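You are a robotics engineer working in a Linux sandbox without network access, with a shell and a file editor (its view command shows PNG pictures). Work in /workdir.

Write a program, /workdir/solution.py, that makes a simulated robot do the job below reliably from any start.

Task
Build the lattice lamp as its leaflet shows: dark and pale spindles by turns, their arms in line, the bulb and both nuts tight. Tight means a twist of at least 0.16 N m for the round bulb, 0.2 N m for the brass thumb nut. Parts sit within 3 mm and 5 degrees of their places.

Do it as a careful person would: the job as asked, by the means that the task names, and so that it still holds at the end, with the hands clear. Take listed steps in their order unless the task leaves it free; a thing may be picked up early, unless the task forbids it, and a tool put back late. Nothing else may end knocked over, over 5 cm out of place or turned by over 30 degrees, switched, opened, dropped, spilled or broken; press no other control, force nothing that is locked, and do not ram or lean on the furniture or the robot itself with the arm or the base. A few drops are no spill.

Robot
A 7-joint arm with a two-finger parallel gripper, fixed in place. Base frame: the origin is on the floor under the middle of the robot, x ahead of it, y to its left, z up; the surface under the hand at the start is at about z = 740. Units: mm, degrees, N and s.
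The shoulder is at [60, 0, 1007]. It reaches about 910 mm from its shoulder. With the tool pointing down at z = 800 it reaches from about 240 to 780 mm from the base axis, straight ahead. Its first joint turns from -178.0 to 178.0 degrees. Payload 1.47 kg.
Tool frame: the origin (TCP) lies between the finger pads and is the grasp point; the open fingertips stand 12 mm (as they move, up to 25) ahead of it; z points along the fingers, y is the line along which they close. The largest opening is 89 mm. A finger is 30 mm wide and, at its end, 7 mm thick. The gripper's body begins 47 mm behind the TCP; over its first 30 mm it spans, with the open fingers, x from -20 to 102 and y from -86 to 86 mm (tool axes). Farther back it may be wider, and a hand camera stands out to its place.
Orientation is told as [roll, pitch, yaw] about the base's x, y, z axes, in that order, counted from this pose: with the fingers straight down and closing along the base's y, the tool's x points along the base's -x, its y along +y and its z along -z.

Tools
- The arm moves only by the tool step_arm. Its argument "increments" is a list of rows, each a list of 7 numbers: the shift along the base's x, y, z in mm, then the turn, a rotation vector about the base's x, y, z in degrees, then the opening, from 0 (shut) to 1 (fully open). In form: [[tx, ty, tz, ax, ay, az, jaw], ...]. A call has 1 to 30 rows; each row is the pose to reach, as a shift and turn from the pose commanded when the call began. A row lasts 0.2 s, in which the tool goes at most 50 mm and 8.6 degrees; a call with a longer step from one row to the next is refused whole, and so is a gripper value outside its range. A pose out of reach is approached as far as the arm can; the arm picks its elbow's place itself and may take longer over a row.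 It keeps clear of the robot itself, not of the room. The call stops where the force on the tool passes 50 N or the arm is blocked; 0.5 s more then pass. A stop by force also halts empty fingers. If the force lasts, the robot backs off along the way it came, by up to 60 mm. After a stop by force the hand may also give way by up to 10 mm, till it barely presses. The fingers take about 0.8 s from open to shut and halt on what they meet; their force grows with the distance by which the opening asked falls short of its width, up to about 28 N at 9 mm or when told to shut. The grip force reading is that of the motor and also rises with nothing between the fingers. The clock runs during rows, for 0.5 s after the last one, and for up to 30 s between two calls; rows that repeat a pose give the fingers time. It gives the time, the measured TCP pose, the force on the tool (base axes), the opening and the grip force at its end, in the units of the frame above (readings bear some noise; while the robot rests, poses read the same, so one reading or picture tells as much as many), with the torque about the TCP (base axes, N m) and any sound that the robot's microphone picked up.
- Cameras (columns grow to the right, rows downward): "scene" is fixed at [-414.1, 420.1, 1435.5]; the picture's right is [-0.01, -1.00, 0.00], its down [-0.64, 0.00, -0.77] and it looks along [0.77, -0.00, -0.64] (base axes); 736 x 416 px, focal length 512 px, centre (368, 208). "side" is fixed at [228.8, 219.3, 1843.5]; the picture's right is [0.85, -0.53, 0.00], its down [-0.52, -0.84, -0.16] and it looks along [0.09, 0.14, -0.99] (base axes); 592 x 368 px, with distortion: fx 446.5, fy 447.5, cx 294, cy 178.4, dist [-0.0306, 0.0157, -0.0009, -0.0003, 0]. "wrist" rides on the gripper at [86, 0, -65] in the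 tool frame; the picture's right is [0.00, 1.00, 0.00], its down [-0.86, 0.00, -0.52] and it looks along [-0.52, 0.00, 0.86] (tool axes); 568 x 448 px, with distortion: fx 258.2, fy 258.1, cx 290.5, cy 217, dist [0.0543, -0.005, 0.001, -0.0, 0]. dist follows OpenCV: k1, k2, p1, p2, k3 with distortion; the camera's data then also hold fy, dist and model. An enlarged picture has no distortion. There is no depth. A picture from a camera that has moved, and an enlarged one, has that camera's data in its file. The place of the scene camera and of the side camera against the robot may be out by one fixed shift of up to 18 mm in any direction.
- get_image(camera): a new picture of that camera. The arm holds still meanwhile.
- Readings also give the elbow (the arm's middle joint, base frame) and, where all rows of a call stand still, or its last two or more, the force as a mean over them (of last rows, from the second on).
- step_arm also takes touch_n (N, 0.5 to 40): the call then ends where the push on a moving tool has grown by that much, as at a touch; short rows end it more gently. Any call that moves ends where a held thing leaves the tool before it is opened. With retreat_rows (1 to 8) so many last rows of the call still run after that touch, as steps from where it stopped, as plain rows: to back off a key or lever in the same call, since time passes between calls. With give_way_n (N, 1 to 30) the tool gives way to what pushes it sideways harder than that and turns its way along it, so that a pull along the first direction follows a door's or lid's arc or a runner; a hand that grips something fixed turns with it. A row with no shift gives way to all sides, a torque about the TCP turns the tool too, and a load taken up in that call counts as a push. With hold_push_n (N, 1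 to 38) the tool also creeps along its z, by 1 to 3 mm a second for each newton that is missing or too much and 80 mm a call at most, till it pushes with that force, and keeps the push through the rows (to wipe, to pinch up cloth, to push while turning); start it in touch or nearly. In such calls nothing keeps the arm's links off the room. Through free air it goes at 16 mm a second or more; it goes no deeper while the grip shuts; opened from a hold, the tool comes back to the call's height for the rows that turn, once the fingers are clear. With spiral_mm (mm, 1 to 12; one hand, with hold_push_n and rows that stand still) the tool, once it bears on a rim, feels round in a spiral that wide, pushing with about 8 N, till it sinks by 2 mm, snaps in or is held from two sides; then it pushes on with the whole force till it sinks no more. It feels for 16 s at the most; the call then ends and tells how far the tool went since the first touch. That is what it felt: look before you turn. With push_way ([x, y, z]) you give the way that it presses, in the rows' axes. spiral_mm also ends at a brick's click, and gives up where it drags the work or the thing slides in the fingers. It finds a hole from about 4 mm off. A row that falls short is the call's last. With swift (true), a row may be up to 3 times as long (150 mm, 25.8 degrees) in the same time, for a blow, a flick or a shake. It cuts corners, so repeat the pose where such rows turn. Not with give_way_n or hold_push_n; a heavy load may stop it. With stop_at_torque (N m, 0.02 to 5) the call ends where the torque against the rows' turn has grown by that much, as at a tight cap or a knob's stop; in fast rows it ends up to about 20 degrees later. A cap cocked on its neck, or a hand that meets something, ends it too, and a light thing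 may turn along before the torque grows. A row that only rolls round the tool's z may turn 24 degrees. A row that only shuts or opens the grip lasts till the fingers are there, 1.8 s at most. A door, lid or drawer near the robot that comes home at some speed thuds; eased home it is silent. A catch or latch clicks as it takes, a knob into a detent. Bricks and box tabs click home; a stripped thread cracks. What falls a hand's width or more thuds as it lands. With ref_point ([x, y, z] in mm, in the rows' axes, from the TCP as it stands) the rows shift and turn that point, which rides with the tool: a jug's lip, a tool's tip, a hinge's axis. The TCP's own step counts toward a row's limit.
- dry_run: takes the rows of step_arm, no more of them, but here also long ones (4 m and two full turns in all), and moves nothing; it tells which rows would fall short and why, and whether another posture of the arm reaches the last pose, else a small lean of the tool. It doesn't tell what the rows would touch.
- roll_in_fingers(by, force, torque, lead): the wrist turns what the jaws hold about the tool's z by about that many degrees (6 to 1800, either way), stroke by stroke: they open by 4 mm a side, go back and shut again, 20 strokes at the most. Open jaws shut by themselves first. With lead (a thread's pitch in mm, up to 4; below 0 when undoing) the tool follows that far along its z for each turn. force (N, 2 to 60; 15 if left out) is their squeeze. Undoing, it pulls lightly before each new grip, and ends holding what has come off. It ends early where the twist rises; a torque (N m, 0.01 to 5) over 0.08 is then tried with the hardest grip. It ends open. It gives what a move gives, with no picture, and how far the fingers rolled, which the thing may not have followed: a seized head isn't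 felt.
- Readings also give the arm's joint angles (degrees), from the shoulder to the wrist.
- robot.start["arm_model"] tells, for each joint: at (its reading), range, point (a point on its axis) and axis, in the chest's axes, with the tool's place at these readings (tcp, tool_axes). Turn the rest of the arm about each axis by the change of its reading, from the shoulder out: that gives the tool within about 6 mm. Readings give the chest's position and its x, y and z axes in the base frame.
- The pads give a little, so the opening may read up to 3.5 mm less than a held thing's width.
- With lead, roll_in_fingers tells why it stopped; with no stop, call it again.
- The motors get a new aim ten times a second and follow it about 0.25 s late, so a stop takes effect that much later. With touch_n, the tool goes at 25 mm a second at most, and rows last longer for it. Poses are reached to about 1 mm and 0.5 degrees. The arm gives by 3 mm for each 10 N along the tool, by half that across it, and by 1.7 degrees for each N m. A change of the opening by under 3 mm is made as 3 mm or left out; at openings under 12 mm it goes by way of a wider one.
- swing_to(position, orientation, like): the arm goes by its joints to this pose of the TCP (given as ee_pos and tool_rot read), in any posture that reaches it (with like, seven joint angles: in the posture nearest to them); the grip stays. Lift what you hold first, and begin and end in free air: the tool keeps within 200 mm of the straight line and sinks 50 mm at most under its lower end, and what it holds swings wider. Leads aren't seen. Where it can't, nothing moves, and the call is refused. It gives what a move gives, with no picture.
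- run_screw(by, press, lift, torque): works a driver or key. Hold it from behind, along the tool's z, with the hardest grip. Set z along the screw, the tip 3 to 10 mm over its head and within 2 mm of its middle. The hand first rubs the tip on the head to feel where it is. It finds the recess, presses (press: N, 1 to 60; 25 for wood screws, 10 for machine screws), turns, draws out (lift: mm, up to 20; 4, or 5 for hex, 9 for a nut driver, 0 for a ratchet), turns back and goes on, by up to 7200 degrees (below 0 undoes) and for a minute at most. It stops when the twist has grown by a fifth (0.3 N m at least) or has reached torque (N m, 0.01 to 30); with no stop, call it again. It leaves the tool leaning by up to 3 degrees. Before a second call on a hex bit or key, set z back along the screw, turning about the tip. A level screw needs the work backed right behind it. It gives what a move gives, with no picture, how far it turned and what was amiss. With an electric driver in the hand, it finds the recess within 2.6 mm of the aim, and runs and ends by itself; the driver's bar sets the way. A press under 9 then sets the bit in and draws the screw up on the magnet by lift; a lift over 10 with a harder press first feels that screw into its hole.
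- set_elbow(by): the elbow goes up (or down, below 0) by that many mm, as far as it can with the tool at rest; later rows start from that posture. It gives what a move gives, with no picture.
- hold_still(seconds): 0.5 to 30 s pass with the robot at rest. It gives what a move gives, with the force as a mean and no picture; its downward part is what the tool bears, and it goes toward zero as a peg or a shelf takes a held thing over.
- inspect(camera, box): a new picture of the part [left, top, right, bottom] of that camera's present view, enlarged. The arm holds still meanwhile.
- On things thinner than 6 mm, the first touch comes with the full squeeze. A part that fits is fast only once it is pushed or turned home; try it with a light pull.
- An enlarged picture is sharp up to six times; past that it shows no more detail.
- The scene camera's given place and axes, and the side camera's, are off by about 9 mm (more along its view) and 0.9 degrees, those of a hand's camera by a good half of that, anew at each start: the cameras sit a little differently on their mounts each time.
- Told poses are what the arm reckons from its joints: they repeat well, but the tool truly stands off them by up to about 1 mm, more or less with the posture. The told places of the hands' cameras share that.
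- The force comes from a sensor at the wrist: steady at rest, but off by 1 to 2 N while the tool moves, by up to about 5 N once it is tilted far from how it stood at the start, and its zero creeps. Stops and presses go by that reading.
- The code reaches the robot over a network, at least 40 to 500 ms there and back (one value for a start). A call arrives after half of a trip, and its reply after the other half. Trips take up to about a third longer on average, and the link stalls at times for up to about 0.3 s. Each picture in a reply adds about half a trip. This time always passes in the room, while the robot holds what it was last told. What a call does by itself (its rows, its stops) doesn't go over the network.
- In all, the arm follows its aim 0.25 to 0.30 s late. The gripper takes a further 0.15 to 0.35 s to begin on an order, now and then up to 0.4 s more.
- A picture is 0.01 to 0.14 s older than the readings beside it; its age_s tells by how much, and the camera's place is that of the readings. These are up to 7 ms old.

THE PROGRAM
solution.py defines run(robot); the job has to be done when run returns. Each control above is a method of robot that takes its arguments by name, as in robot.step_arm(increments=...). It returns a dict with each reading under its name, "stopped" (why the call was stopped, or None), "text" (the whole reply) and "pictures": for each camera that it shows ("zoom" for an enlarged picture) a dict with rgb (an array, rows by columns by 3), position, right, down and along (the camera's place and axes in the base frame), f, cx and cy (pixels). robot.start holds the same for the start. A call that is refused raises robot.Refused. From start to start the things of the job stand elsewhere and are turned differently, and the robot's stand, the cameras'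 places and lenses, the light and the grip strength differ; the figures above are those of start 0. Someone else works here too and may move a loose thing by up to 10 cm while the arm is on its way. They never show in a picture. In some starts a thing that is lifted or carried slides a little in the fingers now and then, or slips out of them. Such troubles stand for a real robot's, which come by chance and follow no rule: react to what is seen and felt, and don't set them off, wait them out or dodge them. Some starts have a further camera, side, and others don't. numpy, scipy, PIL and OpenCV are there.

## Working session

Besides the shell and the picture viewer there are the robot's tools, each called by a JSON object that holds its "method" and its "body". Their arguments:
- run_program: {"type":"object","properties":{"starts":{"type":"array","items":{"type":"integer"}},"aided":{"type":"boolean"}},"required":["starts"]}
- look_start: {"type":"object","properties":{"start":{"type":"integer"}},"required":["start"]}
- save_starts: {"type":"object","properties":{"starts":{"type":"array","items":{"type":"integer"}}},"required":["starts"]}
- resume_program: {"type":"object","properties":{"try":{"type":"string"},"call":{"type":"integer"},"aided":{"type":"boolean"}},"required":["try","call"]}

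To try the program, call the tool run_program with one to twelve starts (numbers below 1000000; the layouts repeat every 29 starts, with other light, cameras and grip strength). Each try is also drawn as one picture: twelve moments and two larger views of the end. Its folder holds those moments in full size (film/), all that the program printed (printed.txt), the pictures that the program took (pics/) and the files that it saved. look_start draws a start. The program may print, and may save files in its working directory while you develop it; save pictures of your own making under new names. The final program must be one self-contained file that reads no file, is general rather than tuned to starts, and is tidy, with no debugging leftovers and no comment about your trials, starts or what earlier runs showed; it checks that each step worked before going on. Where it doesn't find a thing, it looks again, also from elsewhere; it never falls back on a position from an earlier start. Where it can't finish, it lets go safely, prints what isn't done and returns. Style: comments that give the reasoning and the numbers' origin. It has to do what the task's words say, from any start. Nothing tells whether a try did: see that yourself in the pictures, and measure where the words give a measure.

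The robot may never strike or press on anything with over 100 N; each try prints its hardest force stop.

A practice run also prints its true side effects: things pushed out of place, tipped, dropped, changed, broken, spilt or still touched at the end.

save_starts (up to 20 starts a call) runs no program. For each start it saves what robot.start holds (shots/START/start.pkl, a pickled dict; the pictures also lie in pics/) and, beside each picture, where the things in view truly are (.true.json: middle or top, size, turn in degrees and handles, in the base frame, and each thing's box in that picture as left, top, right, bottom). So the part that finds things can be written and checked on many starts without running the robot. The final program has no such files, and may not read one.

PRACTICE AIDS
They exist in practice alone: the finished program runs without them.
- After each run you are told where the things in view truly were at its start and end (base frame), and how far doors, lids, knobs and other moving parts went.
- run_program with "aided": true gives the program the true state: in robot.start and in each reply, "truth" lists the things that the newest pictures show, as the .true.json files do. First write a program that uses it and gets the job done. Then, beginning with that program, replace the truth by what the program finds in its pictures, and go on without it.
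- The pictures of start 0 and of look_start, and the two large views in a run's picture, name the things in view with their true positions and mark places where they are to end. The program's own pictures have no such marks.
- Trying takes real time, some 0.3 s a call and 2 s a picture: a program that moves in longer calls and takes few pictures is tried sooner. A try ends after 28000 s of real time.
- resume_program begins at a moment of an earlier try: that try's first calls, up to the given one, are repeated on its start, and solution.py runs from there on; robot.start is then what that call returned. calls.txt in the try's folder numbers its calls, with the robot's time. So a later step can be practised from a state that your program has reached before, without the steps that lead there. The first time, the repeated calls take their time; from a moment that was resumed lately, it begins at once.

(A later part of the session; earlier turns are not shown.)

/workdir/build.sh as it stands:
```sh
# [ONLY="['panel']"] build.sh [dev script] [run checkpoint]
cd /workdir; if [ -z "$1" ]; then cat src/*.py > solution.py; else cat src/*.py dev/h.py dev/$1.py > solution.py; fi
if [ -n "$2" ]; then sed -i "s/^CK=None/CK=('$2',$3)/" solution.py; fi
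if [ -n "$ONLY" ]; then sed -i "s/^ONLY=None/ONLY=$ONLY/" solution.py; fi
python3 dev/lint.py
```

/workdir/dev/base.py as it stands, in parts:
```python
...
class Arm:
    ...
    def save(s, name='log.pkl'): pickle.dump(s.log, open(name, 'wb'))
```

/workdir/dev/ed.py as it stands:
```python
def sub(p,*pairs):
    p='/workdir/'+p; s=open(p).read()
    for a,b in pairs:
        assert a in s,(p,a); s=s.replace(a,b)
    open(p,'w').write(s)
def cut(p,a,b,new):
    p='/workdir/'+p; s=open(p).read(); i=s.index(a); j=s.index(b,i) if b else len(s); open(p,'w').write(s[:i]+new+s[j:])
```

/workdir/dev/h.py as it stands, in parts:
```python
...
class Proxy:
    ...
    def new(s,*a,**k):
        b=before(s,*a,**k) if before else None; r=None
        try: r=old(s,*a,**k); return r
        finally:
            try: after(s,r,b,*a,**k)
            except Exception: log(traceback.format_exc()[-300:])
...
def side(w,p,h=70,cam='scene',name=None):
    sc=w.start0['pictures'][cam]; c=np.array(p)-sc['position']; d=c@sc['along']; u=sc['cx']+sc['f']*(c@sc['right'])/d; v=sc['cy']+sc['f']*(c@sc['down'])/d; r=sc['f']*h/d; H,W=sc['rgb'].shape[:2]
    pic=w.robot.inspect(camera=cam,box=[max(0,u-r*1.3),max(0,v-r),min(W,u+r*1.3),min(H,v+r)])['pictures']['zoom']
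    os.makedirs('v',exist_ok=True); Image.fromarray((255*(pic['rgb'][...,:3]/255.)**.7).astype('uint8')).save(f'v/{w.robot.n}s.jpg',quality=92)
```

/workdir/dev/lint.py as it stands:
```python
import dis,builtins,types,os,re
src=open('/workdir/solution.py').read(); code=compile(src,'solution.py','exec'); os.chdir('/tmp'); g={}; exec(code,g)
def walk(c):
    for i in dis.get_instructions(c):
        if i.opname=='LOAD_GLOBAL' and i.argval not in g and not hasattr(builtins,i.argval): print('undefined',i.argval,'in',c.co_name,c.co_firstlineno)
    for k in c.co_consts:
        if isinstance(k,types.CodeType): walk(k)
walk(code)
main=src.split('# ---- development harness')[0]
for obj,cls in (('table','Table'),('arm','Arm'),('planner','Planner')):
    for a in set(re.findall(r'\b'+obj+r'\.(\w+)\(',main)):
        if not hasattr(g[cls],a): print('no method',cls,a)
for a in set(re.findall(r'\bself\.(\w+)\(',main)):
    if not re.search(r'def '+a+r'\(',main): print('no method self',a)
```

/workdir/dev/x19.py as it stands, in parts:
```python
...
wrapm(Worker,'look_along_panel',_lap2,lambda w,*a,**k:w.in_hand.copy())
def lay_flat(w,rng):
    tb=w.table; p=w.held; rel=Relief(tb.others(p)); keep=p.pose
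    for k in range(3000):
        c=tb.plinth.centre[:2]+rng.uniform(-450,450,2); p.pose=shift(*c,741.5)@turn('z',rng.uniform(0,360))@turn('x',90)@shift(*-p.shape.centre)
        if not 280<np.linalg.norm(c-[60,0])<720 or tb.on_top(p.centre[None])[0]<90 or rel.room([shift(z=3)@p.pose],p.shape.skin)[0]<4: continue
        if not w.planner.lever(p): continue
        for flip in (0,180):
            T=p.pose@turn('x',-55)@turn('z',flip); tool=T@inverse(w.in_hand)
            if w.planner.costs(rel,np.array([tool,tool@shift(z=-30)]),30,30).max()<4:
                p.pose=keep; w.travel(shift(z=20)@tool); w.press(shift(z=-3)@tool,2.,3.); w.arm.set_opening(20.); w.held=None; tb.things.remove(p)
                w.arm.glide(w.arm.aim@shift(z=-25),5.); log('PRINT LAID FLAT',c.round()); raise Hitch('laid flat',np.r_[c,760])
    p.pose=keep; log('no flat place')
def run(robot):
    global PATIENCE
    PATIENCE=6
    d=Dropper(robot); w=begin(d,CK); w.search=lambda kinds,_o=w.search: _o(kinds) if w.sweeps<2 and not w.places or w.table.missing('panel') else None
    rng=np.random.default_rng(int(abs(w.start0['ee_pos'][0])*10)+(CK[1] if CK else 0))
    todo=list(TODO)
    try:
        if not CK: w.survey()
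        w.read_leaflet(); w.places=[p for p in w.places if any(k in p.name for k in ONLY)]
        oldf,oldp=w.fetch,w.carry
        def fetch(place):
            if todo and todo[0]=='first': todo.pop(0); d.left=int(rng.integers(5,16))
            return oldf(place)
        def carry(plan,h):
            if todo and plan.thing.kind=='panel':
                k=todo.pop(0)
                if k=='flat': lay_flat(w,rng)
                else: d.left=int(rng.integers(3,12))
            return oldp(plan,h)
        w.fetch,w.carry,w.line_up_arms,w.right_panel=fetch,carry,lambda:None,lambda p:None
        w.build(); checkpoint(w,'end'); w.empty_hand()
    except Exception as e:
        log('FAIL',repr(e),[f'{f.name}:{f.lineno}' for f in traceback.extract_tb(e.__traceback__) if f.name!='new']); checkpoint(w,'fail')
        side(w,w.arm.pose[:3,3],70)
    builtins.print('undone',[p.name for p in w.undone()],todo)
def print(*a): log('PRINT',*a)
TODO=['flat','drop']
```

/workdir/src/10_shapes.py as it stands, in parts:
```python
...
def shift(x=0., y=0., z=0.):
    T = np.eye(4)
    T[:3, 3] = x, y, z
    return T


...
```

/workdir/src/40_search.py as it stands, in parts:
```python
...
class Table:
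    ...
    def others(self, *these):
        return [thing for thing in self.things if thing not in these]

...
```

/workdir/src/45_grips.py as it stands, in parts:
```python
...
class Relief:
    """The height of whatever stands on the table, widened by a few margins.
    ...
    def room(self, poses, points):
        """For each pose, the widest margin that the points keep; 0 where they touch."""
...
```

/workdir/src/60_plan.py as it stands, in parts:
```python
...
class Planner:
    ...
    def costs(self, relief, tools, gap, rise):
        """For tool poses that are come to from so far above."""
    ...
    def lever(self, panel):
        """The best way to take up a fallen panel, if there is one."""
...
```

View /workdir/v/m.png

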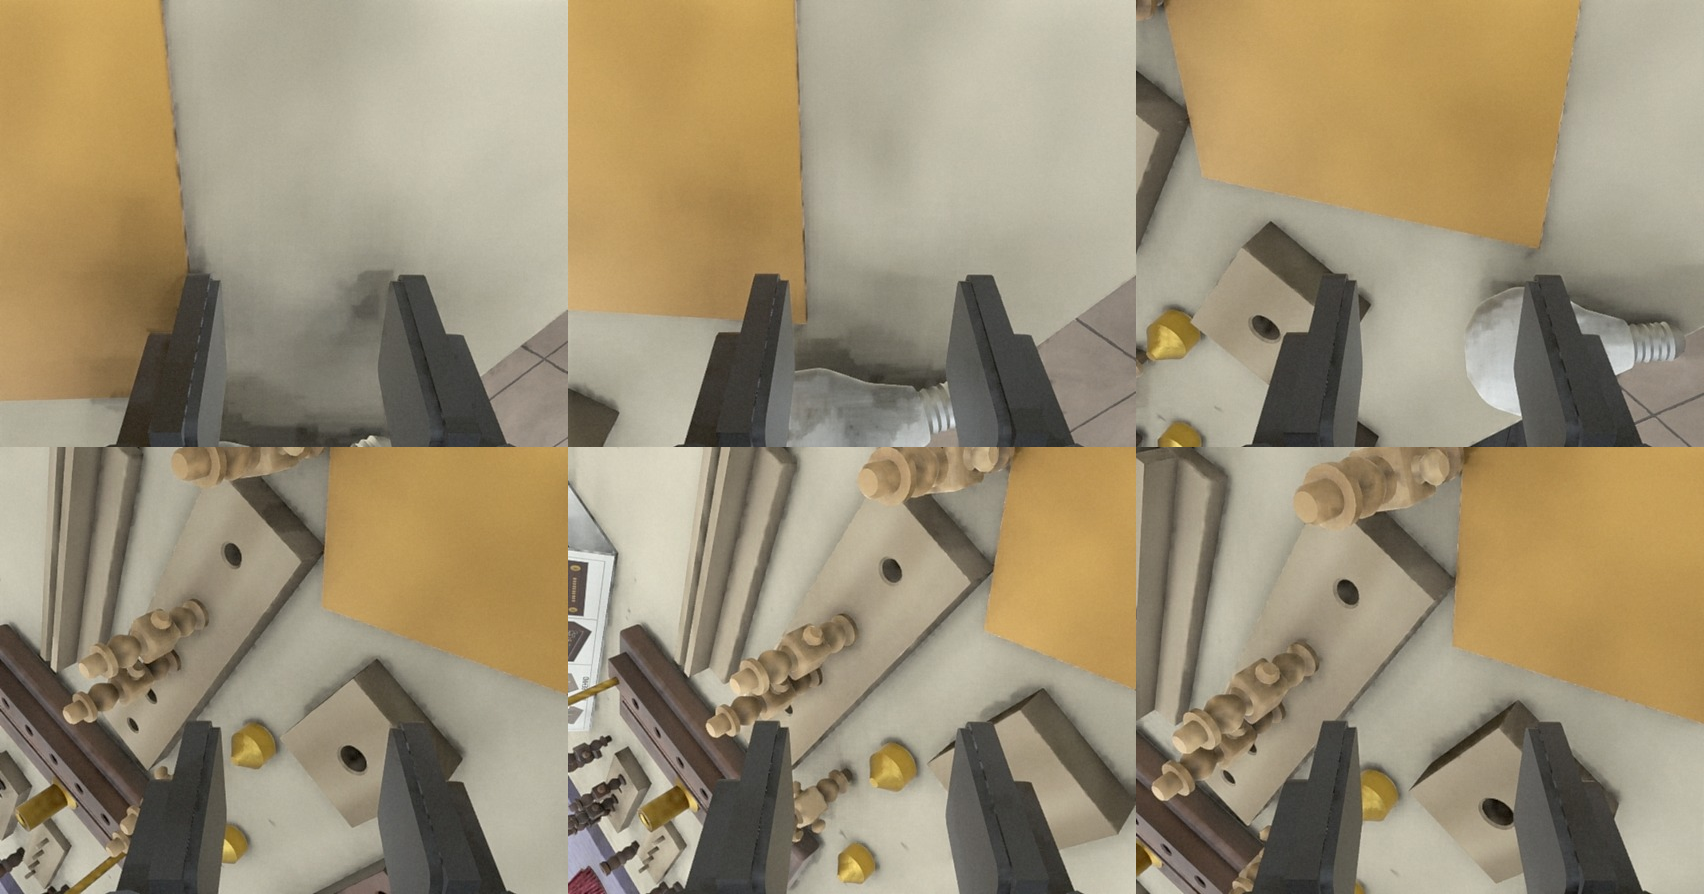

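```bash
cd /workdir
python3 - <<'E'
exec(open('dev/ed.py').read())
sub('dev/h.py',("    pic=w.robot.inspect(camera=cam,box=[max(0,u-r*1.3)","    u,v=np.clip(u,20,W-20),np.clip(v,20,H-20)\n    pic=w.robot.inspect(camera=cam,box=[max(0,u-r*1.3)"))
sub('dev/x19.py',("def lay_flat(w,rng):","def lay_flat(w,rng,prop=False):"),
("or rel.room([shift(z=3)@p.pose],p.shape.skin)[0]<4: continue\n        if not w.planner.lever(p): continue",
"""or (rel.room([shift(z=3)@p.pose],p.shape.skin)[0]<4)!=prop: continue
        if prop:
            sk=p.shape.skin; small=Relief([t for t in tb.others(p) if t.kind not in('stand','rack','holder','pegs','plinth','middle rail','top rail')])
            if small.room([shift(z=3)@p.pose],sk)[0]<4 or rel.room([shift(z=3)@p.pose],sk[sk[:,2]<40])[0]<4 or rel.room([shift(z=3)@p.pose],sk[(sk[:,2]<115)&(abs(sk[:,0])<60)])[0]>0: continue
        elif not w.planner.lever(p): continue"""),
("if k=='flat': lay_flat(w,rng)","if k in('flat','prop'): lay_flat(w,rng,k=='prop')"),
("TODO=['flat','drop']","TODO=['first','prop','prop']"),("PATIENCE=6","PATIENCE=7"),
("costs(rel,np.array([tool,tool@shift(z=-30)]),30,30).max()<4","costs(rel,np.array([tool,tool@shift(z=-30)]),30,30).max()<7"))
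E
bash build.sh x19
```

```text
(no output)
```

{"method": "run_program", "body": {"starts": [0,2,10,23,26]}}

```text
start 0: the program ran to its end; ended at 1016 s after 478 calls; force stops 0; side effects: none; picture: runs/048_start0/film.png
truly, at the start (base frame, mm): weighted lamp plinth middle [444.0, 391.0, 845.0], turned -49.0 degrees; dark spindle middle [317.0, 771.0, 780.0], turned 69.0 degrees; dark spindle middle [260.0, 681.0, 791.0], turned -45.0 degrees; dark spindle middle [363.0, 713.0, 780.0], turned -96.0 degrees; dark spindle middle [327.0, 613.0, 791.0], turned -45.0 degrees; dark spindle middle [398.0, 639.0, 780.0], turned 14.0 degrees; pale spindle middle [576.0, 216.0, 791.0], turned -45.0 degrees; pale spindle middle [610.0, 182.0, 791.0], turned -45.0 degrees; pale spindle middle [666.0, 206.0, 780.0], turned -49.0 degrees; pale spindle middle [592.0, 100.0, 780.0], turned 140.0 degrees; pale spindle middle [711.0, 81.0, 791.0], turned -45.0 degrees; bored post middle [144.0, 359.0, 771.0], turned -154.0 degrees; bored post middle [129.0, 692.0, 751.0], turned -34.0 degrees; bored post middle [441.0, 607.0, 771.0], turned 114.0 degrees; bored post middle [220.0, 797.0, 771.0], turned 28.0 degrees; middle rail middle [102.0, 536.0, 750.0], turned 136.0 degrees
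truly, at the end (base frame, mm): weighted lamp plinth middle [444.0, 391.0, 845.0], turned -49.0 degrees; dark spindle middle [317.0, 771.0, 780.0], turned 69.0 degrees; dark spindle middle [260.0, 681.0, 791.0], turned -45.0 degrees; dark spindle middle [363.0, 713.0, 780.0], turned -96.0 degrees; dark spindle middle [327.0, 613.0, 791.0], turned -45.0 degrees; dark spindle middle [398.0, 639.0, 780.0], turned 14.0 degrees; pale spindle middle [532.0, 195.0, 761.0], turned -102.0 degrees; pale spindle middle [578.0, 136.0, 759.0], turned 177.0 degrees; pale spindle middle [714.0, 154.0, 749.0], turned 69.0 degrees; pale spindle middle [592.0, 100.0, 780.0], turned 140.0 degrees; pale spindle middle [711.0, 81.0, 791.0], turned -45.0 degrees; bored post middle [144.0, 359.0, 771.0], turned -154.0 degrees; bored post middle [129.0, 692.0, 751.0], turned -34.0 degrees; bored post middle [441.0, 607.0, 771.0], turned 114.0 degrees; bored post middle [220.0, 797.0, 771.0], turned 28.0 degrees; middle rail middle [102.0, 536.0, 750.0], turned 136.0 degrees
undone ['panel'] []

start 2: the program ran to its end; ended at 776 s after 421 calls; force stops 0; side effects: none; picture: runs/048_start2/film.png
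truly, at the start (base frame, mm): weighted lamp plinth middle [496.0, -54.0, 845.0], turned 0.0 degrees; dark spindle middle [438.0, 397.0, 780.0], turned -164.0 degrees; dark spindle middle [549.0, 336.0, 791.0], turned -79.0 degrees; dark spindle middle [558.0, 289.0, 791.0], turned -79.0 degrees; dark spindle middle [567.0, 242.0, 791.0], turned -79.0 degrees; dark spindle middle [576.0, 195.0, 791.0], turned -79.0 degrees; pale spindle middle [415.0, -189.0, 780.0], turned -147.0 degrees; pale spindle middle [477.0, -301.0, 791.0], turned -98.0 degrees; pale spindle middle [471.0, -349.0, 791.0], turned -98.0 degrees; pale spindle middle [464.0, -396.0, 791.0], turned -98.0 degrees; pale spindle middle [370.0, -495.0, 780.0], turned 82.0 degrees; bored post middle [275.0, 147.0, 771.0], turned -111.0 degrees; bored post middle [643.0, 97.0, 771.0], turned 136.0 degrees; bored post middle [406.0, 269.0, 771.0], turned 18.0 degrees; bored post middle [670.0, 332.0, 771.0], turned 90.0 degrees; middle rail middle [321.0, 244.0, 750.0], turned -90.0 degrees
truly, at the end (base frame, mm): weighted lamp plinth middle [496.0, -54.0, 845.0], turned 0.0 degrees; dark spindle middle [438.0, 397.0, 780.0], turned -164.0 degrees; dark spindle middle [549.0, 336.0, 791.0], turned -79.0 degrees; dark spindle middle [558.0, 289.0, 791.0], turned -79.0 degrees; dark spindle middle [567.0, 242.0, 791.0], turned -79.0 degrees; dark spindle middle [576.0, 195.0, 791.0], turned -79.0 degrees; pale spindle middle [415.0, -189.0, 780.0], turned -147.0 degrees; pale spindle middle [413.0, -234.0, 749.0], turned -63.0 degrees; pale spindle middle [408.0, -343.0, 756.0], turned 128.0 degrees; pale spindle middle [409.0, -411.0, 749.0], turned -4.0 degrees; pale spindle middle [370.0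, -495.0, 780.0], turned 82.0 degrees; bored post middle [275.0, 147.0, 771.0], turned -111.0 degrees; bored post middle [643.0, 97.0, 771.0], turned 136.0 degrees; bored post middle [406.0, 269.0, 771.0], turned 18.0 degrees; bored post middle [670.0, 332.0, 771.0], turned 90.0 degrees; middle rail middle [321.0, 244.0, 750.0], turned -90.0 degrees
undone ['panel'] ['prop']

start 10: the program ran to its end; ended at 1235 s after 733 calls; force stops 0; side effects: lat panel on the floor; picture: runs/048_start10/film.png
truly, at the start (base frame, mm): weighted lamp plinth middle [583.0, 282.0, 845.0], turned -137.0 degrees; dark spindle middle [376.0, 677.0, 780.0], turned 132.0 degrees; dark spindle middle [438.0, 619.0, 780.0], turned 174.0 degrees; dark spindle middle [397.0, 523.0, 791.0], turned -52.0 degrees; dark spindle middle [426.0, 485.0, 791.0], turned -52.0 degrees; dark spindle middle [489.0, 537.0, 780.0], turned -5.0 degrees; pale spindle middle [734.0, 95.0, 791.0], turned -50.0 degrees; pale spindle middle [670.0, 32.0, 780.0], turned 107.0 degrees; pale spindle middle [661.0, -22.0, 780.0], turned -27.0 degrees; pale spindle middle [827.0, -14.0, 791.0], turned -50.0 degrees; pale spindle middle [858.0, -51.0, 791.0], turned -50.0 degrees; bored post middle [232.0, 646.0, 771.0], turned 76.0 degrees; bored post middle [173.0, 532.0, 783.0], turned 122.0 degrees; bored post middle [289.0, 204.0, 771.0], turned 88.0 degrees; bored post middle [407.0, 308.0, 771.0], turned -65.0 degrees; middle rail middle [174.0, 424.0, 750.0], turned 139.0 degrees
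truly, at the end (base frame, mm): weighted lamp plinth middle [583.0, 282.0, 845.0], turned -137.0 degrees; dark spindle middle [376.0, 677.0, 780.0], turned 132.0 degrees; dark spindle middle [438.0, 619.0, 780.0], turned 174.0 degrees; dark spindle middle [397.0, 523.0, 791.0], turned -52.0 degrees; dark spindle middle [426.0, 485.0, 791.0], turned -52.0 degrees; dark spindle middle [489.0, 537.0, 780.0], turned -5.0 degrees; pale spindle middle [734.0, 95.0, 791.0], turned -50.0 degrees; pale spindle middle [670.0, 32.0, 780.0], turned 107.0 degrees; pale spindle middle [661.0, -22.0, 780.0], turned -27.0 degrees; pale spindle middle [827.0, -14.0, 791.0], turned -50.0 degrees; pale spindle middle [858.0, -51.0, 791.0], turned -50.0 degrees; bored post middle [232.0, 646.0, 771.0], turned 76.0 degrees; bored post middle [173.0, 532.0, 783.0], turned 122.0 degrees; bored post middle [289.0, 204.0, 771.0], turned 88.0 degrees; bored post middle [407.0, 308.0, 771.0], turned -65.0 degrees; middle rail middle [153.0, 402.0, 750.0], turned 131.0 degrees
undone ['panel'] ['prop']

start 23: the program ran to its end; ended at 1283 s after 765 calls; force stops 0; side effects: lat panel on the floor; picture: runs/048_start23/film.png
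truly, at the start (base frame, mm): weighted lamp plinth middle [524.0, 256.0, 845.0], turned -43.0 degrees; dark spindle middle [242.0, 588.0, 791.0], turned -43.0 degrees; dark spindle middle [277.0, 555.0, 791.0], turned -43.0 degrees; dark spindle middle [441.0, 564.0, 780.0], turned -15.0 degrees; dark spindle middle [347.0, 489.0, 791.0], turned -43.0 degrees; dark spindle middle [516.0, 448.0, 780.0], turned -41.0 degrees; pale spindle middle [547.0, 58.0, 780.0], turned -35.0 degrees; pale spindle middle [682.0, 52.0, 791.0], turned -41.0 degrees; pale spindle middle [648.0, -17.0, 780.0], turned 171.0 degrees; pale spindle middle [755.0, -11.0, 791.0], turned -41.0 degrees; pale spindle middle [754.0, -153.0, 780.0], turned 122.0 degrees; bored post middle [323.0, 641.0, 771.0], turned -4.0 degrees; bored post middle [187.0, 527.0, 771.0], turned -103.0 degrees; bored post middle [377.0, 586.0, 771.0], turned -123.0 degrees; bored post middle [146.0, 492.0, 771.0], turned 72.0 degrees; middle rail middle [218.0, 340.0, 750.0], turned -58.0 degrees
truly, at the end (base frame, mm): weighted lamp plinth middle [524.0, 256.0, 845.0], turned -43.0 degrees; dark spindle middle [242.0, 588.0, 791.0], turned -43.0 degrees; dark spindle middle [277.0, 555.0, 791.0], turned -43.0 degrees; dark spindle middle [441.0, 564.0, 780.0], turned -15.0 degrees; dark spindle middle [347.0, 489.0, 791.0], turned -43.0 degrees; dark spindle middle [516.0, 448.0, 780.0], turned -41.0 degrees; pale spindle middle [547.0, 58.0, 780.0], turned -35.0 degrees; pale spindle middle [682.0, 52.0, 791.0], turned -41.0 degrees; pale spindle middle [648.0, -17.0, 780.0], turned 171.0 degrees; pale spindle middle [755.0, -11.0, 791.0], turned -41.0 degrees; pale spindle middle [754.0, -153.0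, 780.0], turned 122.0 degrees; bored post middle [323.0, 641.0, 771.0], turned -4.0 degrees; bored post middle [187.0, 527.0, 771.0], turned -103.0 degrees; bored post middle [377.0, 586.0, 771.0], turned -123.0 degrees; bored post middle [146.0, 492.0, 771.0], turned 72.0 degrees; middle rail middle [217.0, 339.0, 750.0], turned -58.0 degrees
undone ['panel'] []

start 26: the program ran to its end; ended at 822 s after 456 calls; force stops 0; side effects: none; picture: runs/048_start26/film.png
truly, at the start (base frame, mm): weighted lamp plinth middle [512.0, -83.0, 845.0], turned -173.0 degrees; dark spindle middle [596.0, 323.0, 780.0], turned 26.0 degrees; dark spindle middle [659.0, 192.0, 780.0], turned 126.0 degrees; dark spindle middle [565.0, 150.0, 791.0], turned -90.0 degrees; dark spindle middle [654.0, 135.0, 780.0], turned 168.0 degrees; dark spindle middle [565.0, 54.0, 791.0], turned -90.0 degrees; pale spindle middle [460.0, -366.0, 791.0], turned -86.0 degrees; pale spindle middle [385.0, -372.0, 780.0], turned -20.0 degrees; pale spindle middle [467.0, -462.0, 791.0], turned -86.0 degrees; pale spindle middle [470.0, -510.0, 791.0], turned -86.0 degrees; pale spindle middle [436.0, -625.0, 780.0], turned -11.0 degrees; bored post middle [473.0, 298.0, 751.0], turned -79.0 degrees; bored post middle [666.0, 242.0, 771.0], turned 146.0 degrees; bored post middle [490.0, 155.0, 751.0], turned -83.0 degrees; bored post middle [523.0, 312.0, 771.0], turned 169.0 degrees; middle rail middle [275.0, 147.0, 750.0], turned 85.0 degrees
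truly, at the end (base frame, mm): weighted lamp plinth middle [512.0, -83.0, 845.0], turned -173.0 degrees; dark spindle middle [596.0, 323.0, 780.0], turned 26.0 degrees; dark spindle middle [659.0, 192.0, 780.0], turned 126.0 degrees; dark spindle middle [565.0, 150.0, 791.0], turned -90.0 degrees; dark spindle middle [654.0, 135.0, 780.0], turned 168.0 degrees; dark spindle middle [565.0, 54.0, 791.0], turned -90.0 degrees; pale spindle middle [460.0, -366.0, 791.0], turned -86.0 degrees; pale spindle middle [385.0, -372.0, 780.0], turned -20.0 degrees; pale spindle middle [467.0, -462.0, 791.0], turned -86.0 degrees; pale spindle middle [470.0, -510.0, 791.0], turned -86.0 degrees; pale spindle middle [436.0, -625.0, 780.0], turned -11.0 degrees; bored post middle [473.0, 298.0, 751.0], turned -79.0 degrees; bored post middle [666.0, 242.0, 771.0], turned 146.0 degrees; bored post middle [490.0, 155.0, 751.0], turned -83.0 degrees; bored post middle [523.0, 312.0, 771.0], turned 169.0 degrees; middle rail middle [264.0, 152.0, 750.0], turned 77.0 degrees
undone ['panel'] []
```

```bash
cd /workdir; for s in 0 2 26; do echo == $s; grep -v '^  #' runs/048_start$s/log.txt | grep -v '^  +\|^TRUTH\|rejected\|spindle\|^look\|^take' | cut -c1-235; done
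```

```text
== 0
recognise 70s missing {} gone []
CHECKPOINT 69 BUILD panel t 83.8
confirm panel 0.85/876 [706.0, 253.3, 751.8, 3.2, -0.0, 130.8]
plan panel cost 3.2 tilt 0 final True take [665.9, 311.0, 913.6, 178.2, -0.0, 130.8] put [484.7, 333.0, 931.6, 177.0, 0.0, -49.5] 0.1s
plan panel cost 0.5 tilt 0 final True take [666.0, 311.1, 913.6, 178.2, -0.0, 130.8] put [393.7, 439.4, 931.6, -177.0, -0.0, 130.5] 0.0s
PRINT DROPPED panel [599.8, 274.2, 1142.0]
PRINT panel: the part slipped out
CHECKPOINT 100 RECOVER panel t 172.5
refit plinth 0.69/4277 [0.0, -0.1, -0.6, -0.0, 0.0, -0.0]
sight panel None
judge 118 panel False 0.26/1090 [0.2, 3.3, 1.4, -1.3, 1.3, -0.2] 
+ panel 0.33/0.78 [524.0, 214.0, 785.0] lean 95 
CHECKPOINT 139 BUILD panel t 243.2
confirm panel 0.76/1029 [582.0, 167.0, 791.6, 95.7, 24.0, -126.5]
LEVER cost 4.3 flat False  [70.0, 0.0, 75.0] panel [582.0, 167.0, 791.6, 95.7, 24.0, -126.5] corners [88.2, 74.6, 15.0, 1.4] tools [573.1, 280.0, 837.8, -155.0, 0.0, 143.5] [524.6, 210.1, 881.4, -144.8, -29.8, 124.2]
LEVERED True 2.9
along panel 184 {'standing': True} 0.71/335 change in panel axes [-0.5, 0.4, 0.0, -0.4, 0.0, -0.0]
PRINT LAID FLAT [ -6. 608.]
PRINT panel: laid flat
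CHECKPOINT 196 RECOVER panel t 385.4
+ panel 0.57/0.84 [-4.0, 633.0, 758.0] lean 97 
CHECKPOINT 219 BUILD panel t 425.4
confirm panel 0.76/1098 [9.0, 559.9, 766.3, 96.5, 4.7, -169.3]
LEVER cost 3.9 flat False  [0.0, 0.0, 130.0] panel [9.0, 559.9, 766.3, 96.5, 4.7, -169.3] corners [33.7, 16.7, 18.9, 1.9] tools [9.0, 559.8, 782.6, -155.0, 0.0, 10.1] [-5.7, 642.1, 856.0, -150.0, 0.0, 10.1]
LEVERED False 0.0
PRINT panel: the part slipped out
CHECKPOINT 252 RECOVER panel t 508.6
+ panel 0.58/0.82 [-6.0, 644.0, 757.0] lean 84 
CHECKPOINT 277 BUILD panel t 550.5
confirm panel 0.78/1098 [-19.1, 717.0, 748.9, 83.8, -4.4, 10.7]
LEVER cost 3.9 flat False  [0.0, 0.0, 130.0] panel [-19.1, 717.0, 748.9, 83.8, -4.4, 10.7] corners [2.0, 18.0, 15.7, 31.8] tools [7.4, 570.6, 781.3, -155.0, 0.0, 10.3] [-7.5, 653.0, 856.0, -150.0, 0.0, 10.3]
LEVERED False 0.0
PRINT panel: the part slipped out
CHECKPOINT 307 RECOVER panel t 633.1
+ panel 0.61/0.81 [-8.0, 655.0, 755.0] lean 79 
CHECKPOINT 333 BUILD panel t 676.0
confirm panel 0.73/1110 [-20.6, 727.7, 741.6, 79.5, -0.0, 10.1]
LEVER cost 3.9 flat False  [-30.0, 0.0, 130.0] panel [-20.6, 727.7, 741.6, 79.5, -0.0, 10.1] corners [1.5, 28.7, 1.6, 28.8] tools [-24.3, 577.5, 785.1, -155.0, 0.0, 10.1] [-38.7, 658.4, 856.0, -150.0, 0.0, 10.1]
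LEVERED False 0.0
PRINT panel: the part slipped out
CHECKPOINT 365 RECOVER panel t 757.2
+ panel 0.63/0.82 [-9.0, 666.0, 754.0] lean 80 
CHECKPOINT 389 BUILD panel t 799.1
confirm panel 0.76/1098 [-21.1, 738.5, 741.7, 80.5, -0.1, 9.6]
LEVER cost 3.9 flat False  [-30.0, 0.0, 130.0] panel [-21.1, 738.5, 741.7, 80.5, -0.1, 9.6] corners [1.5, 26.1, 1.9, 26.5] tools [-26.3, 587.9, 782.5, -155.0, 0.0, 9.5] [-39.9, 669.4, 856.0, -150.0, 0.0, 9.5]
LEVERED False 0.0
PRINT panel: the part slipped out
CHECKPOINT 421 RECOVER panel t 887.0
+ panel 0.61/0.80 [-11.0, 676.0, 753.0] lean 81 
CHECKPOINT 444 BUILD panel t 926.3
confirm panel 0.75/1098 [-21.7, 749.0, 741.7, 81.2, -0.1, 8.6]
LEVER cost 3.9 flat False  [-30.0, 0.0, 130.0] panel [-21.7, 749.0, 741.7, 81.2, -0.1, 8.6] corners [1.5, 24.3, 1.9, 24.7] tools [-29.3, 598.2, 780.7, -155.0, 0.0, 8.6] [-41.7, 680.2, 856.0, -150.0, 0.0, 8.6]
LEVERED False 0.0
PRINT panel: the part slipped out
CHECKPOINT 476 end t 1012.6
== 2
recognise 68s missing {} gone []
CHECKPOINT 71 BUILD panel t 85.9
confirm panel 0.80/888 [572.3, -270.7, 752.3, 3.2, -0.1, 94.0]
plan panel cost 0.2 tilt 0 final True take [586.2, -340.1, 913.9, 176.8, 0.1, -86.0] put [565.9, -59.7, 931.9, 177.0, 0.1, 0.4] 0.1s
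plan panel cost -2.4 tilt 0 final True take [586.4, -340.0, 913.9, 176.6, 0.1, -85.8] put [565.9, -59.7, 931.9, 177.0, 0.1, 0.4] 0.1s
PRINT DROPPED panel [551.3, -417.5, 1001.4]
PRINT panel: the part slipped out
CHECKPOINT 100 RECOVER panel t 168.5
+ panel 0.52/0.79 [558.0, -405.0, 764.0] lean 90 
CHECKPOINT 123 BUILD panel t 205.0
confirm panel 0.74/1038 [630.5, -386.6, 765.2, 90.5, 14.4, -75.6]
LEVER cost 3.6 flat False  [-70.0, 0.0, 75.0] panel [630.5, -386.6, 765.2, 90.5, 14.4, -75.6] corners [47.5, 46.3, 2.8, 1.6] tools [535.0, -315.5, 805.0, 145.0, 0.0, 14.4] [562.4, -411.5, 881.4, 144.8, 29.8, -4.9]
LEVERED False 0.0
PRINT panel: the part slipped out
CHECKPOINT 158 RECOVER panel t 293.1
recognise 17s missing {} gone []
+ panel 0.52/0.79 [567.0, -439.0, 759.0] lean 90 
CHECKPOINT 182 BUILD panel t 330.0
confirm panel 0.68/1038 [639.2, -420.8, 759.0, 90.1, 11.3, -76.3]
LEVER cost 3.7 flat False  [-70.0, 0.0, 75.0] panel [639.2, -420.8, 759.0, 90.1, 11.3, -76.3] corners [36.7, 36.5, 1.4, 1.3] tools [544.3, -347.7, 794.6, 145.0, 0.0, 13.7] [571.1, -446.1, 881.4, 144.8, 29.8, -5.6]
LEVERED False 0.0
PRINT panel: the part slipped out
CHECKPOINT 218 RECOVER panel t 410.7
recognise 2s missing {} gone []
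+ panel 0.56/0.80 [572.0, -464.0, 757.0] lean 90 
CHECKPOINT 242 BUILD panel t 447.7
confirm panel 0.80/1082 [644.7, -446.0, 756.5, 90.0, 9.6, -76.4]
LEVER cost 4.1 flat False  [70.0, 0.0, 75.0] panel [644.7, -446.0, 756.5, 90.0, 9.6, -76.4] corners [31.6, 31.7, 1.4, 1.5] tools [549.9, -372.3, 789.7, 145.0, 0.0, 13.6] [571.6, -472.8, 881.4, 144.8, -29.8, 32.9]
LEVERED False 0.0
PRINT panel: the part slipped out
CHECKPOINT 275 RECOVER panel t 511.3
recognise 2s missing {} gone []
+ panel 0.64/0.84 [579.0, -484.0, 751.0] lean 85 
CHECKPOINT 298 BUILD panel t 549.4
confirm panel 0.77/978 [651.4, -466.6, 745.0, 84.9, 2.2, -76.4]
LEVER cost 2.9 flat False  [0.0, 0.0, 130.0] panel [651.4, -466.6, 745.0, 84.9, 2.2, -76.4] corners [8.4, 21.8, 1.5, 14.9] tools [501.6, -503.3, 776.4, -145.0, 0.0, -76.2] [588.3, -482.0, 856.0, -150.0, 0.0, -76.2]
LEVERED False 0.0
PRINT panel: the part slipped out
CHECKPOINT 328 RECOVER panel t 601.4
recognise 2s missing {} gone []
+ panel 0.72/0.88 [595.0, -481.0, 741.0] lean 90 
CHECKPOINT 352 BUILD panel t 639.5
confirm panel 0.88/1038 [522.1, -498.0, 741.6, 90.1, -0.1, 103.6]
plan panel STROKE cost 11.1 [589.1, -495.7, 768.0, -170.0, 0.0, -120.0] [25.0, 17.0, 0.0]
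PRINT RAKED panel [595.0, -481.0, 741.0] lean 90 by [25.0, 17.0, 0.0]
PRINT panel: the part was drawn into the open and is looked for anew
CHECKPOINT 374 RECOVER panel t 684.3
recognise 2s missing {} gone []
+ panel 0.66/0.86 [618.0, -465.0, 741.0] lean 90 
CHECKPOINT 399 BUILD panel t 724.5
confirm panel 0.86/1089 [545.6, -485.3, 741.4, 90.2, 0.1, 105.4]
plan panel STROKE cost 11.1 [628.0, -452.9, 767.8, 170.0, 0.0, 60.0] [-29.0, -6.0, 0.0]
PRINT RAKED panel [618.0, -465.0, 741.0] lean 90 by [-29.0, -6.0, 0.0]
PRINT panel: the part was drawn into the open and is looked for anew
CHECKPOINT 419 end t 771.9
== 26
recognise 71s missing {} gone []
CHECKPOINT 71 BUILD panel t 86.4
confirm panel 0.57/900 [626.4, -393.8, 752.3, 0.3, 0.1, 112.8]
plan panel cost 0.4 tilt 0 final True take [600.0, -328.7, 914.2, -179.7, 0.1, 112.8] put [580.5, -66.3, 931.7, -177.0, -0.1, 6.9] 0.1s
plan panel cost -2.3 tilt 0 final True take [600.5, -328.5, 914.2, -179.6, 0.1, 112.9] put [580.5, -66.3, 931.7, -177.0, -0.1, 6.9] 0.0s
PRINT DROPPED panel [624.5, -130.3, 1142.4]
PRINT panel: the part slipped out
CHECKPOINT 101 RECOVER panel t 172.9
refit plinth 0.62/4239 [1.3, -1.4, 1.4, -0.2, -0.2, 0.0]
sight panel None
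judge 120 panel False 0.24/1175 [0.8, -2.4, 0.8, 1.6, 0.8, -0.2] 
recognise 4s missing {} gone []
+ panel 0.32/0.70 [684.0, -227.0, 784.0] lean 58 
CHECKPOINT 142 BUILD panel t 241.7
confirm panel 0.70/1004 [620.3, -233.1, 744.0, 58.1, 0.1, 95.1]
LEVER cost 9.1 flat False  [-70.0, 0.0, 75.0] panel [620.3, -233.1, 744.0, 58.1, 0.1, 95.1] corners [4.1, 83.2, 3.8, 82.9] tools [675.6, -138.0, 799.9, -155.0, 0.0, -174.9] [681.9, -237.7, 881.4, -144.8, 29.8, -155.6]
LEVERED False 0.0
PRINT panel: the part slipped out
CHECKPOINT 177 RECOVER panel t 308.5
recognise 3s missing {} gone []
+ panel 0.40/0.71 [664.0, -236.0, 770.0] lean 75 
CHECKPOINT 201 BUILD panel t 349.0
confirm panel 0.67/1033 [591.5, -240.5, 750.2, 74.9, 4.8, 92.1]
plan panel STROKE cost 10.4 [656.8, -247.9, 797.9, -172.9, -7.1, -135.4] [29.0, -6.0, 0.0]
PRINT RAKED panel [664.0, -236.0, 770.0] lean 75 by [29.0, -6.0, 0.0]
PRINT panel: the part was drawn into the open and is looked for anew
CHECKPOINT 221 RECOVER panel t 393.5
recognise 2s missing {} gone []
+ panel 0.40/0.70 [662.0, -236.0, 760.0] lean 82 
CHECKPOINT 245 BUILD panel t 435.0
confirm panel 0.74/726 [588.0, -241.8, 750.4, 82.6, 4.8, 93.5]
LEVER cost 9.0 flat False  [30.0, 0.0, 130.0] panel [588.0, -241.8, 750.4, 82.6, 4.8, 93.5] corners [17.9, 37.0, 2.9, 22.1] tools [590.1, -271.7, 774.7, -155.0, 0.0, -85.9] [672.9, -265.7, 856.0, -150.0, -0.0, -85.9]
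LEVERED False 35.6
PRINT panel: stopped in row 8: the force on the tool changed by as much as was asked; the commanded pose now lies on the row's line, as far along as the tool got
CHECKPOINT 262 RECOVER panel t 469.1
recognise 0s missing {} gone []
CHECKPOINT 284 BUILD panel t 505.5
confirm panel 0.66/721 [588.0, -241.6, 749.7, 82.5, 4.6, 93.5]
LEVER cost 9.1 flat False  [-30.0, 0.0, 130.0] panel [588.0, -241.6, 749.7, 82.5, 4.6, 93.5] corners [17.0, 36.4, 2.4, 21.8] tools [590.1, -271.4, 773.9, 155.0, 0.0, 94.1] [672.8, -265.5, 856.0, 150.0, 0.0, 94.1]
LEVERED False 35.6
PRINT panel: stopped in row 8: the force on the tool changed by as much as was asked; the commanded pose now lies on the row's line, as far along as the tool got
CHECKPOINT 302 RECOVER panel t 543.6
recognise 0s missing {} gone []
CHECKPOINT 323 BUILD panel t 577.2
confirm panel 0.72/720 [588.1, -241.5, 749.5, 82.2, 4.7, 93.3]
LEVER cost 10.6 flat False  [30.0, 0.0, 130.0] panel [588.1, -241.5, 749.5, 82.2, 4.7, 93.3] corners [17.0, 37.1, 2.1, 22.2] tools [590.1, -271.4, 773.8, -155.0, 0.0, -86.0] [672.8, -265.6, 856.0, -150.0, 0.0, -86.0]
LEVERED True 2.8
along panel 364 {'standing': True} 0.68/208 change in panel axes [-22.8, 0.4, 0.0, 0.7, 0.0, -0.0]
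PRINT LAID FLAT [383. -27.]
PRINT panel: laid flat
CHECKPOINT 376 RECOVER panel t 679.0
refit plinth 0.59/4241 [0.1, -0.4, 0.3, -0.1, -0.0, 0.0]
sight panel None
judge 394 panel False 0.23/1166 [1.7, -5.1, 0.3, 4.1, 1.0, 0.2] 
recognise 4s missing {} gone []
+ panel 0.34/0.70 [322.0, -58.0, 766.0] lean 72 
CHECKPOINT 414 BUILD panel t 744.1
confirm panel 0.70/934 [255.8, -35.2, 741.5, 71.6, 0.0, 71.3]
LEVER cost 3.7 flat False  [60.0, 0.0, 130.0] panel [255.8, -35.2, 741.5, 71.6, 0.0, 71.3] corners [1.6, 48.7, 1.4, 48.6] tools [383.8, -141.7, 808.3, 130.0, 0.0, -108.6] [298.1, -112.8, 856.0, 150.0, -0.0, -108.6]
LEVERED True 2.8
PRINT panel: the pose is out of reach
CHECKPOINT 447 end t 808.9
PRINT LAID DOWN [409.4, 396.3, 966.3, -179.9, 0.2, -90.0]
```

```bash
cd /workdir; cat > dev/lm.py <<'E'
import sys,glob,re
from PIL import Image,ImageDraw
rows=[]
for a in sys.argv[1:]:
    run,lo,hi=a.split(':')
    fs=sorted((int(re.findall(r'(\d+)l.jpg',f)[0]),f) for f in glob.glob(f'runs/{run}/v/*l.jpg'))
    rows.append([(n,f) for n,f in fs if int(lo)<=n<=int(hi)][:6])
w,h=320,252
M=Image.new('RGB',(max(map(len,rows))*w,len(rows)*h))
for j,r in enumerate(rows):
    for i,(n,f) in enumerate(r):
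        im=Image.open(f).resize((w,h)); ImageDraw.Draw(im).text((3,3),str(n),fill=(255,0,0)); M.paste(im,(i*w,j*h))
M.save('v/m.png')
E
python3 dev/lm.py 048_start0:139:184 048_start0:219:252 048_start2:123:158 048_start2:298:328; awk '/CHECKPOINT 219/,/CHECKPOINT 252/' runs/048_start0/log.txt | cut -c1-200 | tail -14; awk '/CHECKPOINT 123/,/CHECKPOINT 158/' runs/048_start2/log.txt | cut -c1-200 | tail -14
```

```text
  #235 4x[-84.9,-72.3,-0,25.2,-1.5,9.1,0.4] -> [9.3,559.1,967.9] F[0.9,-0.1,0.8] T[-0.03,0.09,0.09] w36.0  
  #236 5x[0,0,-146.1,0,0,0,0.4] -> [8.2,560.1,822.1] F[0.5,0,0.8] T[-0.04,0.02,0.06] w36.0  
  #237 set_elbow{'by': 200} -> [8.5,559.9,822.3] F[0.6,-0.1,0.9] T[-0.03,0.03,0.07] w36.0  
  #238 8x[0.5,-0.1,-39.7,-0.1,0.1,0.2,0.4]{'touch_n': 5.0} -> [9.8,560.1,783.1] F[0.8,-0.1,1] T[-0.04,0.05,0.08] w36.0  
  #239 3x[-2.4,13.3,0,0,-0,0,0.4]{'touch_n': 25.0} -> [7.6,573.6,783.2] F[0.6,0,1] T[-0.05,0.04,0.07] w36.0  
  #241 5x[-1.1,6.3,21.2,0.8,0.1,0,0.4]{'touch_n': 25.0} -> [5.6,579.4,804.4] F[0.7,-0.2,0.9] T[-0.02,0.05,0.07] w36.0  
  #243 12x[-4.8,26.7,44.1,2,0.4,-0,0.4]{'touch_n': 25.0} -> [1,606.5,848.5] F[0.8,-0.2,1.1] T[-0.04,0.06,0.09] w36.0 j[73,24,21,120,-21,11,100] 
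  #245 14x[-7.3,41.1,29.2,2.1,0.4,-0,0.4]{'touch_n': 25.0} -> [-6.4,646.6,876.9] F[0.8,-0.1,1.2] T[-0.05,0.05,0.08] w36.0 j[74,27,21,111,-20,15,99] 
  #247 5x[0.9,-5.1,-21,0,0,0,0.4]{'touch_n': 25.0} -> [-5,642.1,855.7] F[0.8,-0.1,1] T[-0.04,0.06,0.08] w36.0  
  #249 1x[0,0,0,0,0,0,0] -> [-4.9,642.2,856.4] F[0.9,-0.1,1.1] T[-0.05,0.06,0.09] w0.0  
  #251 7x[0,0,50,0,0,0,0]{'touch_n': 12.0} -> [-5.6,642,906.7] F[0.8,-0.1,1] T[-0.04,0.06,0.09] w0.0  
LEVERED False 0.0
PRINT panel: the part slipped out
CHECKPOINT 252 RECOVER panel t 508.6
  #140 1x[1,7.5,0,-2.6,3.2,6,0.4] -> [534.8,-315.9,974.5] F[-0.1,-0.3,0] T[0.05,-0.01,0] w36.5  
  #141 4x[0,0,-129.6,0,-0,-0,0.4] -> [535.1,-314.9,844.6] F[0.2,-0.3,0] T[0.05,0.04,-0.03] w36.5  
  #142 8x[0,0,-40,0,0,0,0.4]{'touch_n': 5.0} -> [534.4,-315.4,805.3] F[0.2,0,0.3] T[0.04,0.04,-0.02] w36.5  
  #143 3x[2.9,-11.2,0,0,0,0,0.4]{'touch_n': 25.0} -> [537.3,-326.7,805] F[0,0,0.2] T[0.02,0.01,-0.02] w36.5  
  #145 5x[2.8,-10.8,17.5,0.6,0.2,0,0.4]{'touch_n': 25.0} -> [540.6,-337.7,823] F[0.3,0.1,-0.1] T[0.02,0.05,-0.04] w36.5  
  #147 12x[7.8,-30.3,46.5,1.9,0.5,0,0.4]{'touch_n': 25.0} -> [548.2,-367.4,869.1] F[0.2,0.1,-0.1] T[0.01,0.04,-0.03] w36.5 j[-40,22,7,112,-52,31,-6] 
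  #149 14x[12.9,-50,38.3,2.3,0.6,0,0.4]{'touch_n': 25.0} -> [561.2,-417.3,907] F[0.4,0,0] T[0.01,0.05,-0.04] w36.5 j[-45,26,10,102,-40,36,-21] 
  #151 14x[0.7,4,-16.5,-4.8,18.7,-11.1,0.4]{'touch_n': 25.0} -> [562,-413.7,890.5] F[0.5,-0.5,0.1] T[0.08,0.06,-0.06] w36.5 j[-32,38,5,81,-45,66,-16] 
  #153 8x[0.4,2.3,-9.4,-2.7,10.7,-6.4,0.4]{'touch_n': 25.0} -> [562.1,-412.1,882.1] F[0.5,-0.6,0.2] T[0.09,0.05,-0.09] w36.5  
  #155 1x[0,0,0,0,0,0,0] -> [562.2,-411.7,881.7] F[0.7,-0.7,0] T[0.08,0.07,-0.1] w0.0  
  #157 7x[0,0,50,0,0,0,0]{'touch_n': 12.0} -> [562.2,-411.2,932.4] F[0.8,-0.7,0.2] T[0.09,0.07,-0.11] w0.0  
LEVERED False 0.0
PRINT panel: the part slipped out
CHECKPOINT 158 RECOVER panel t 293.1
```

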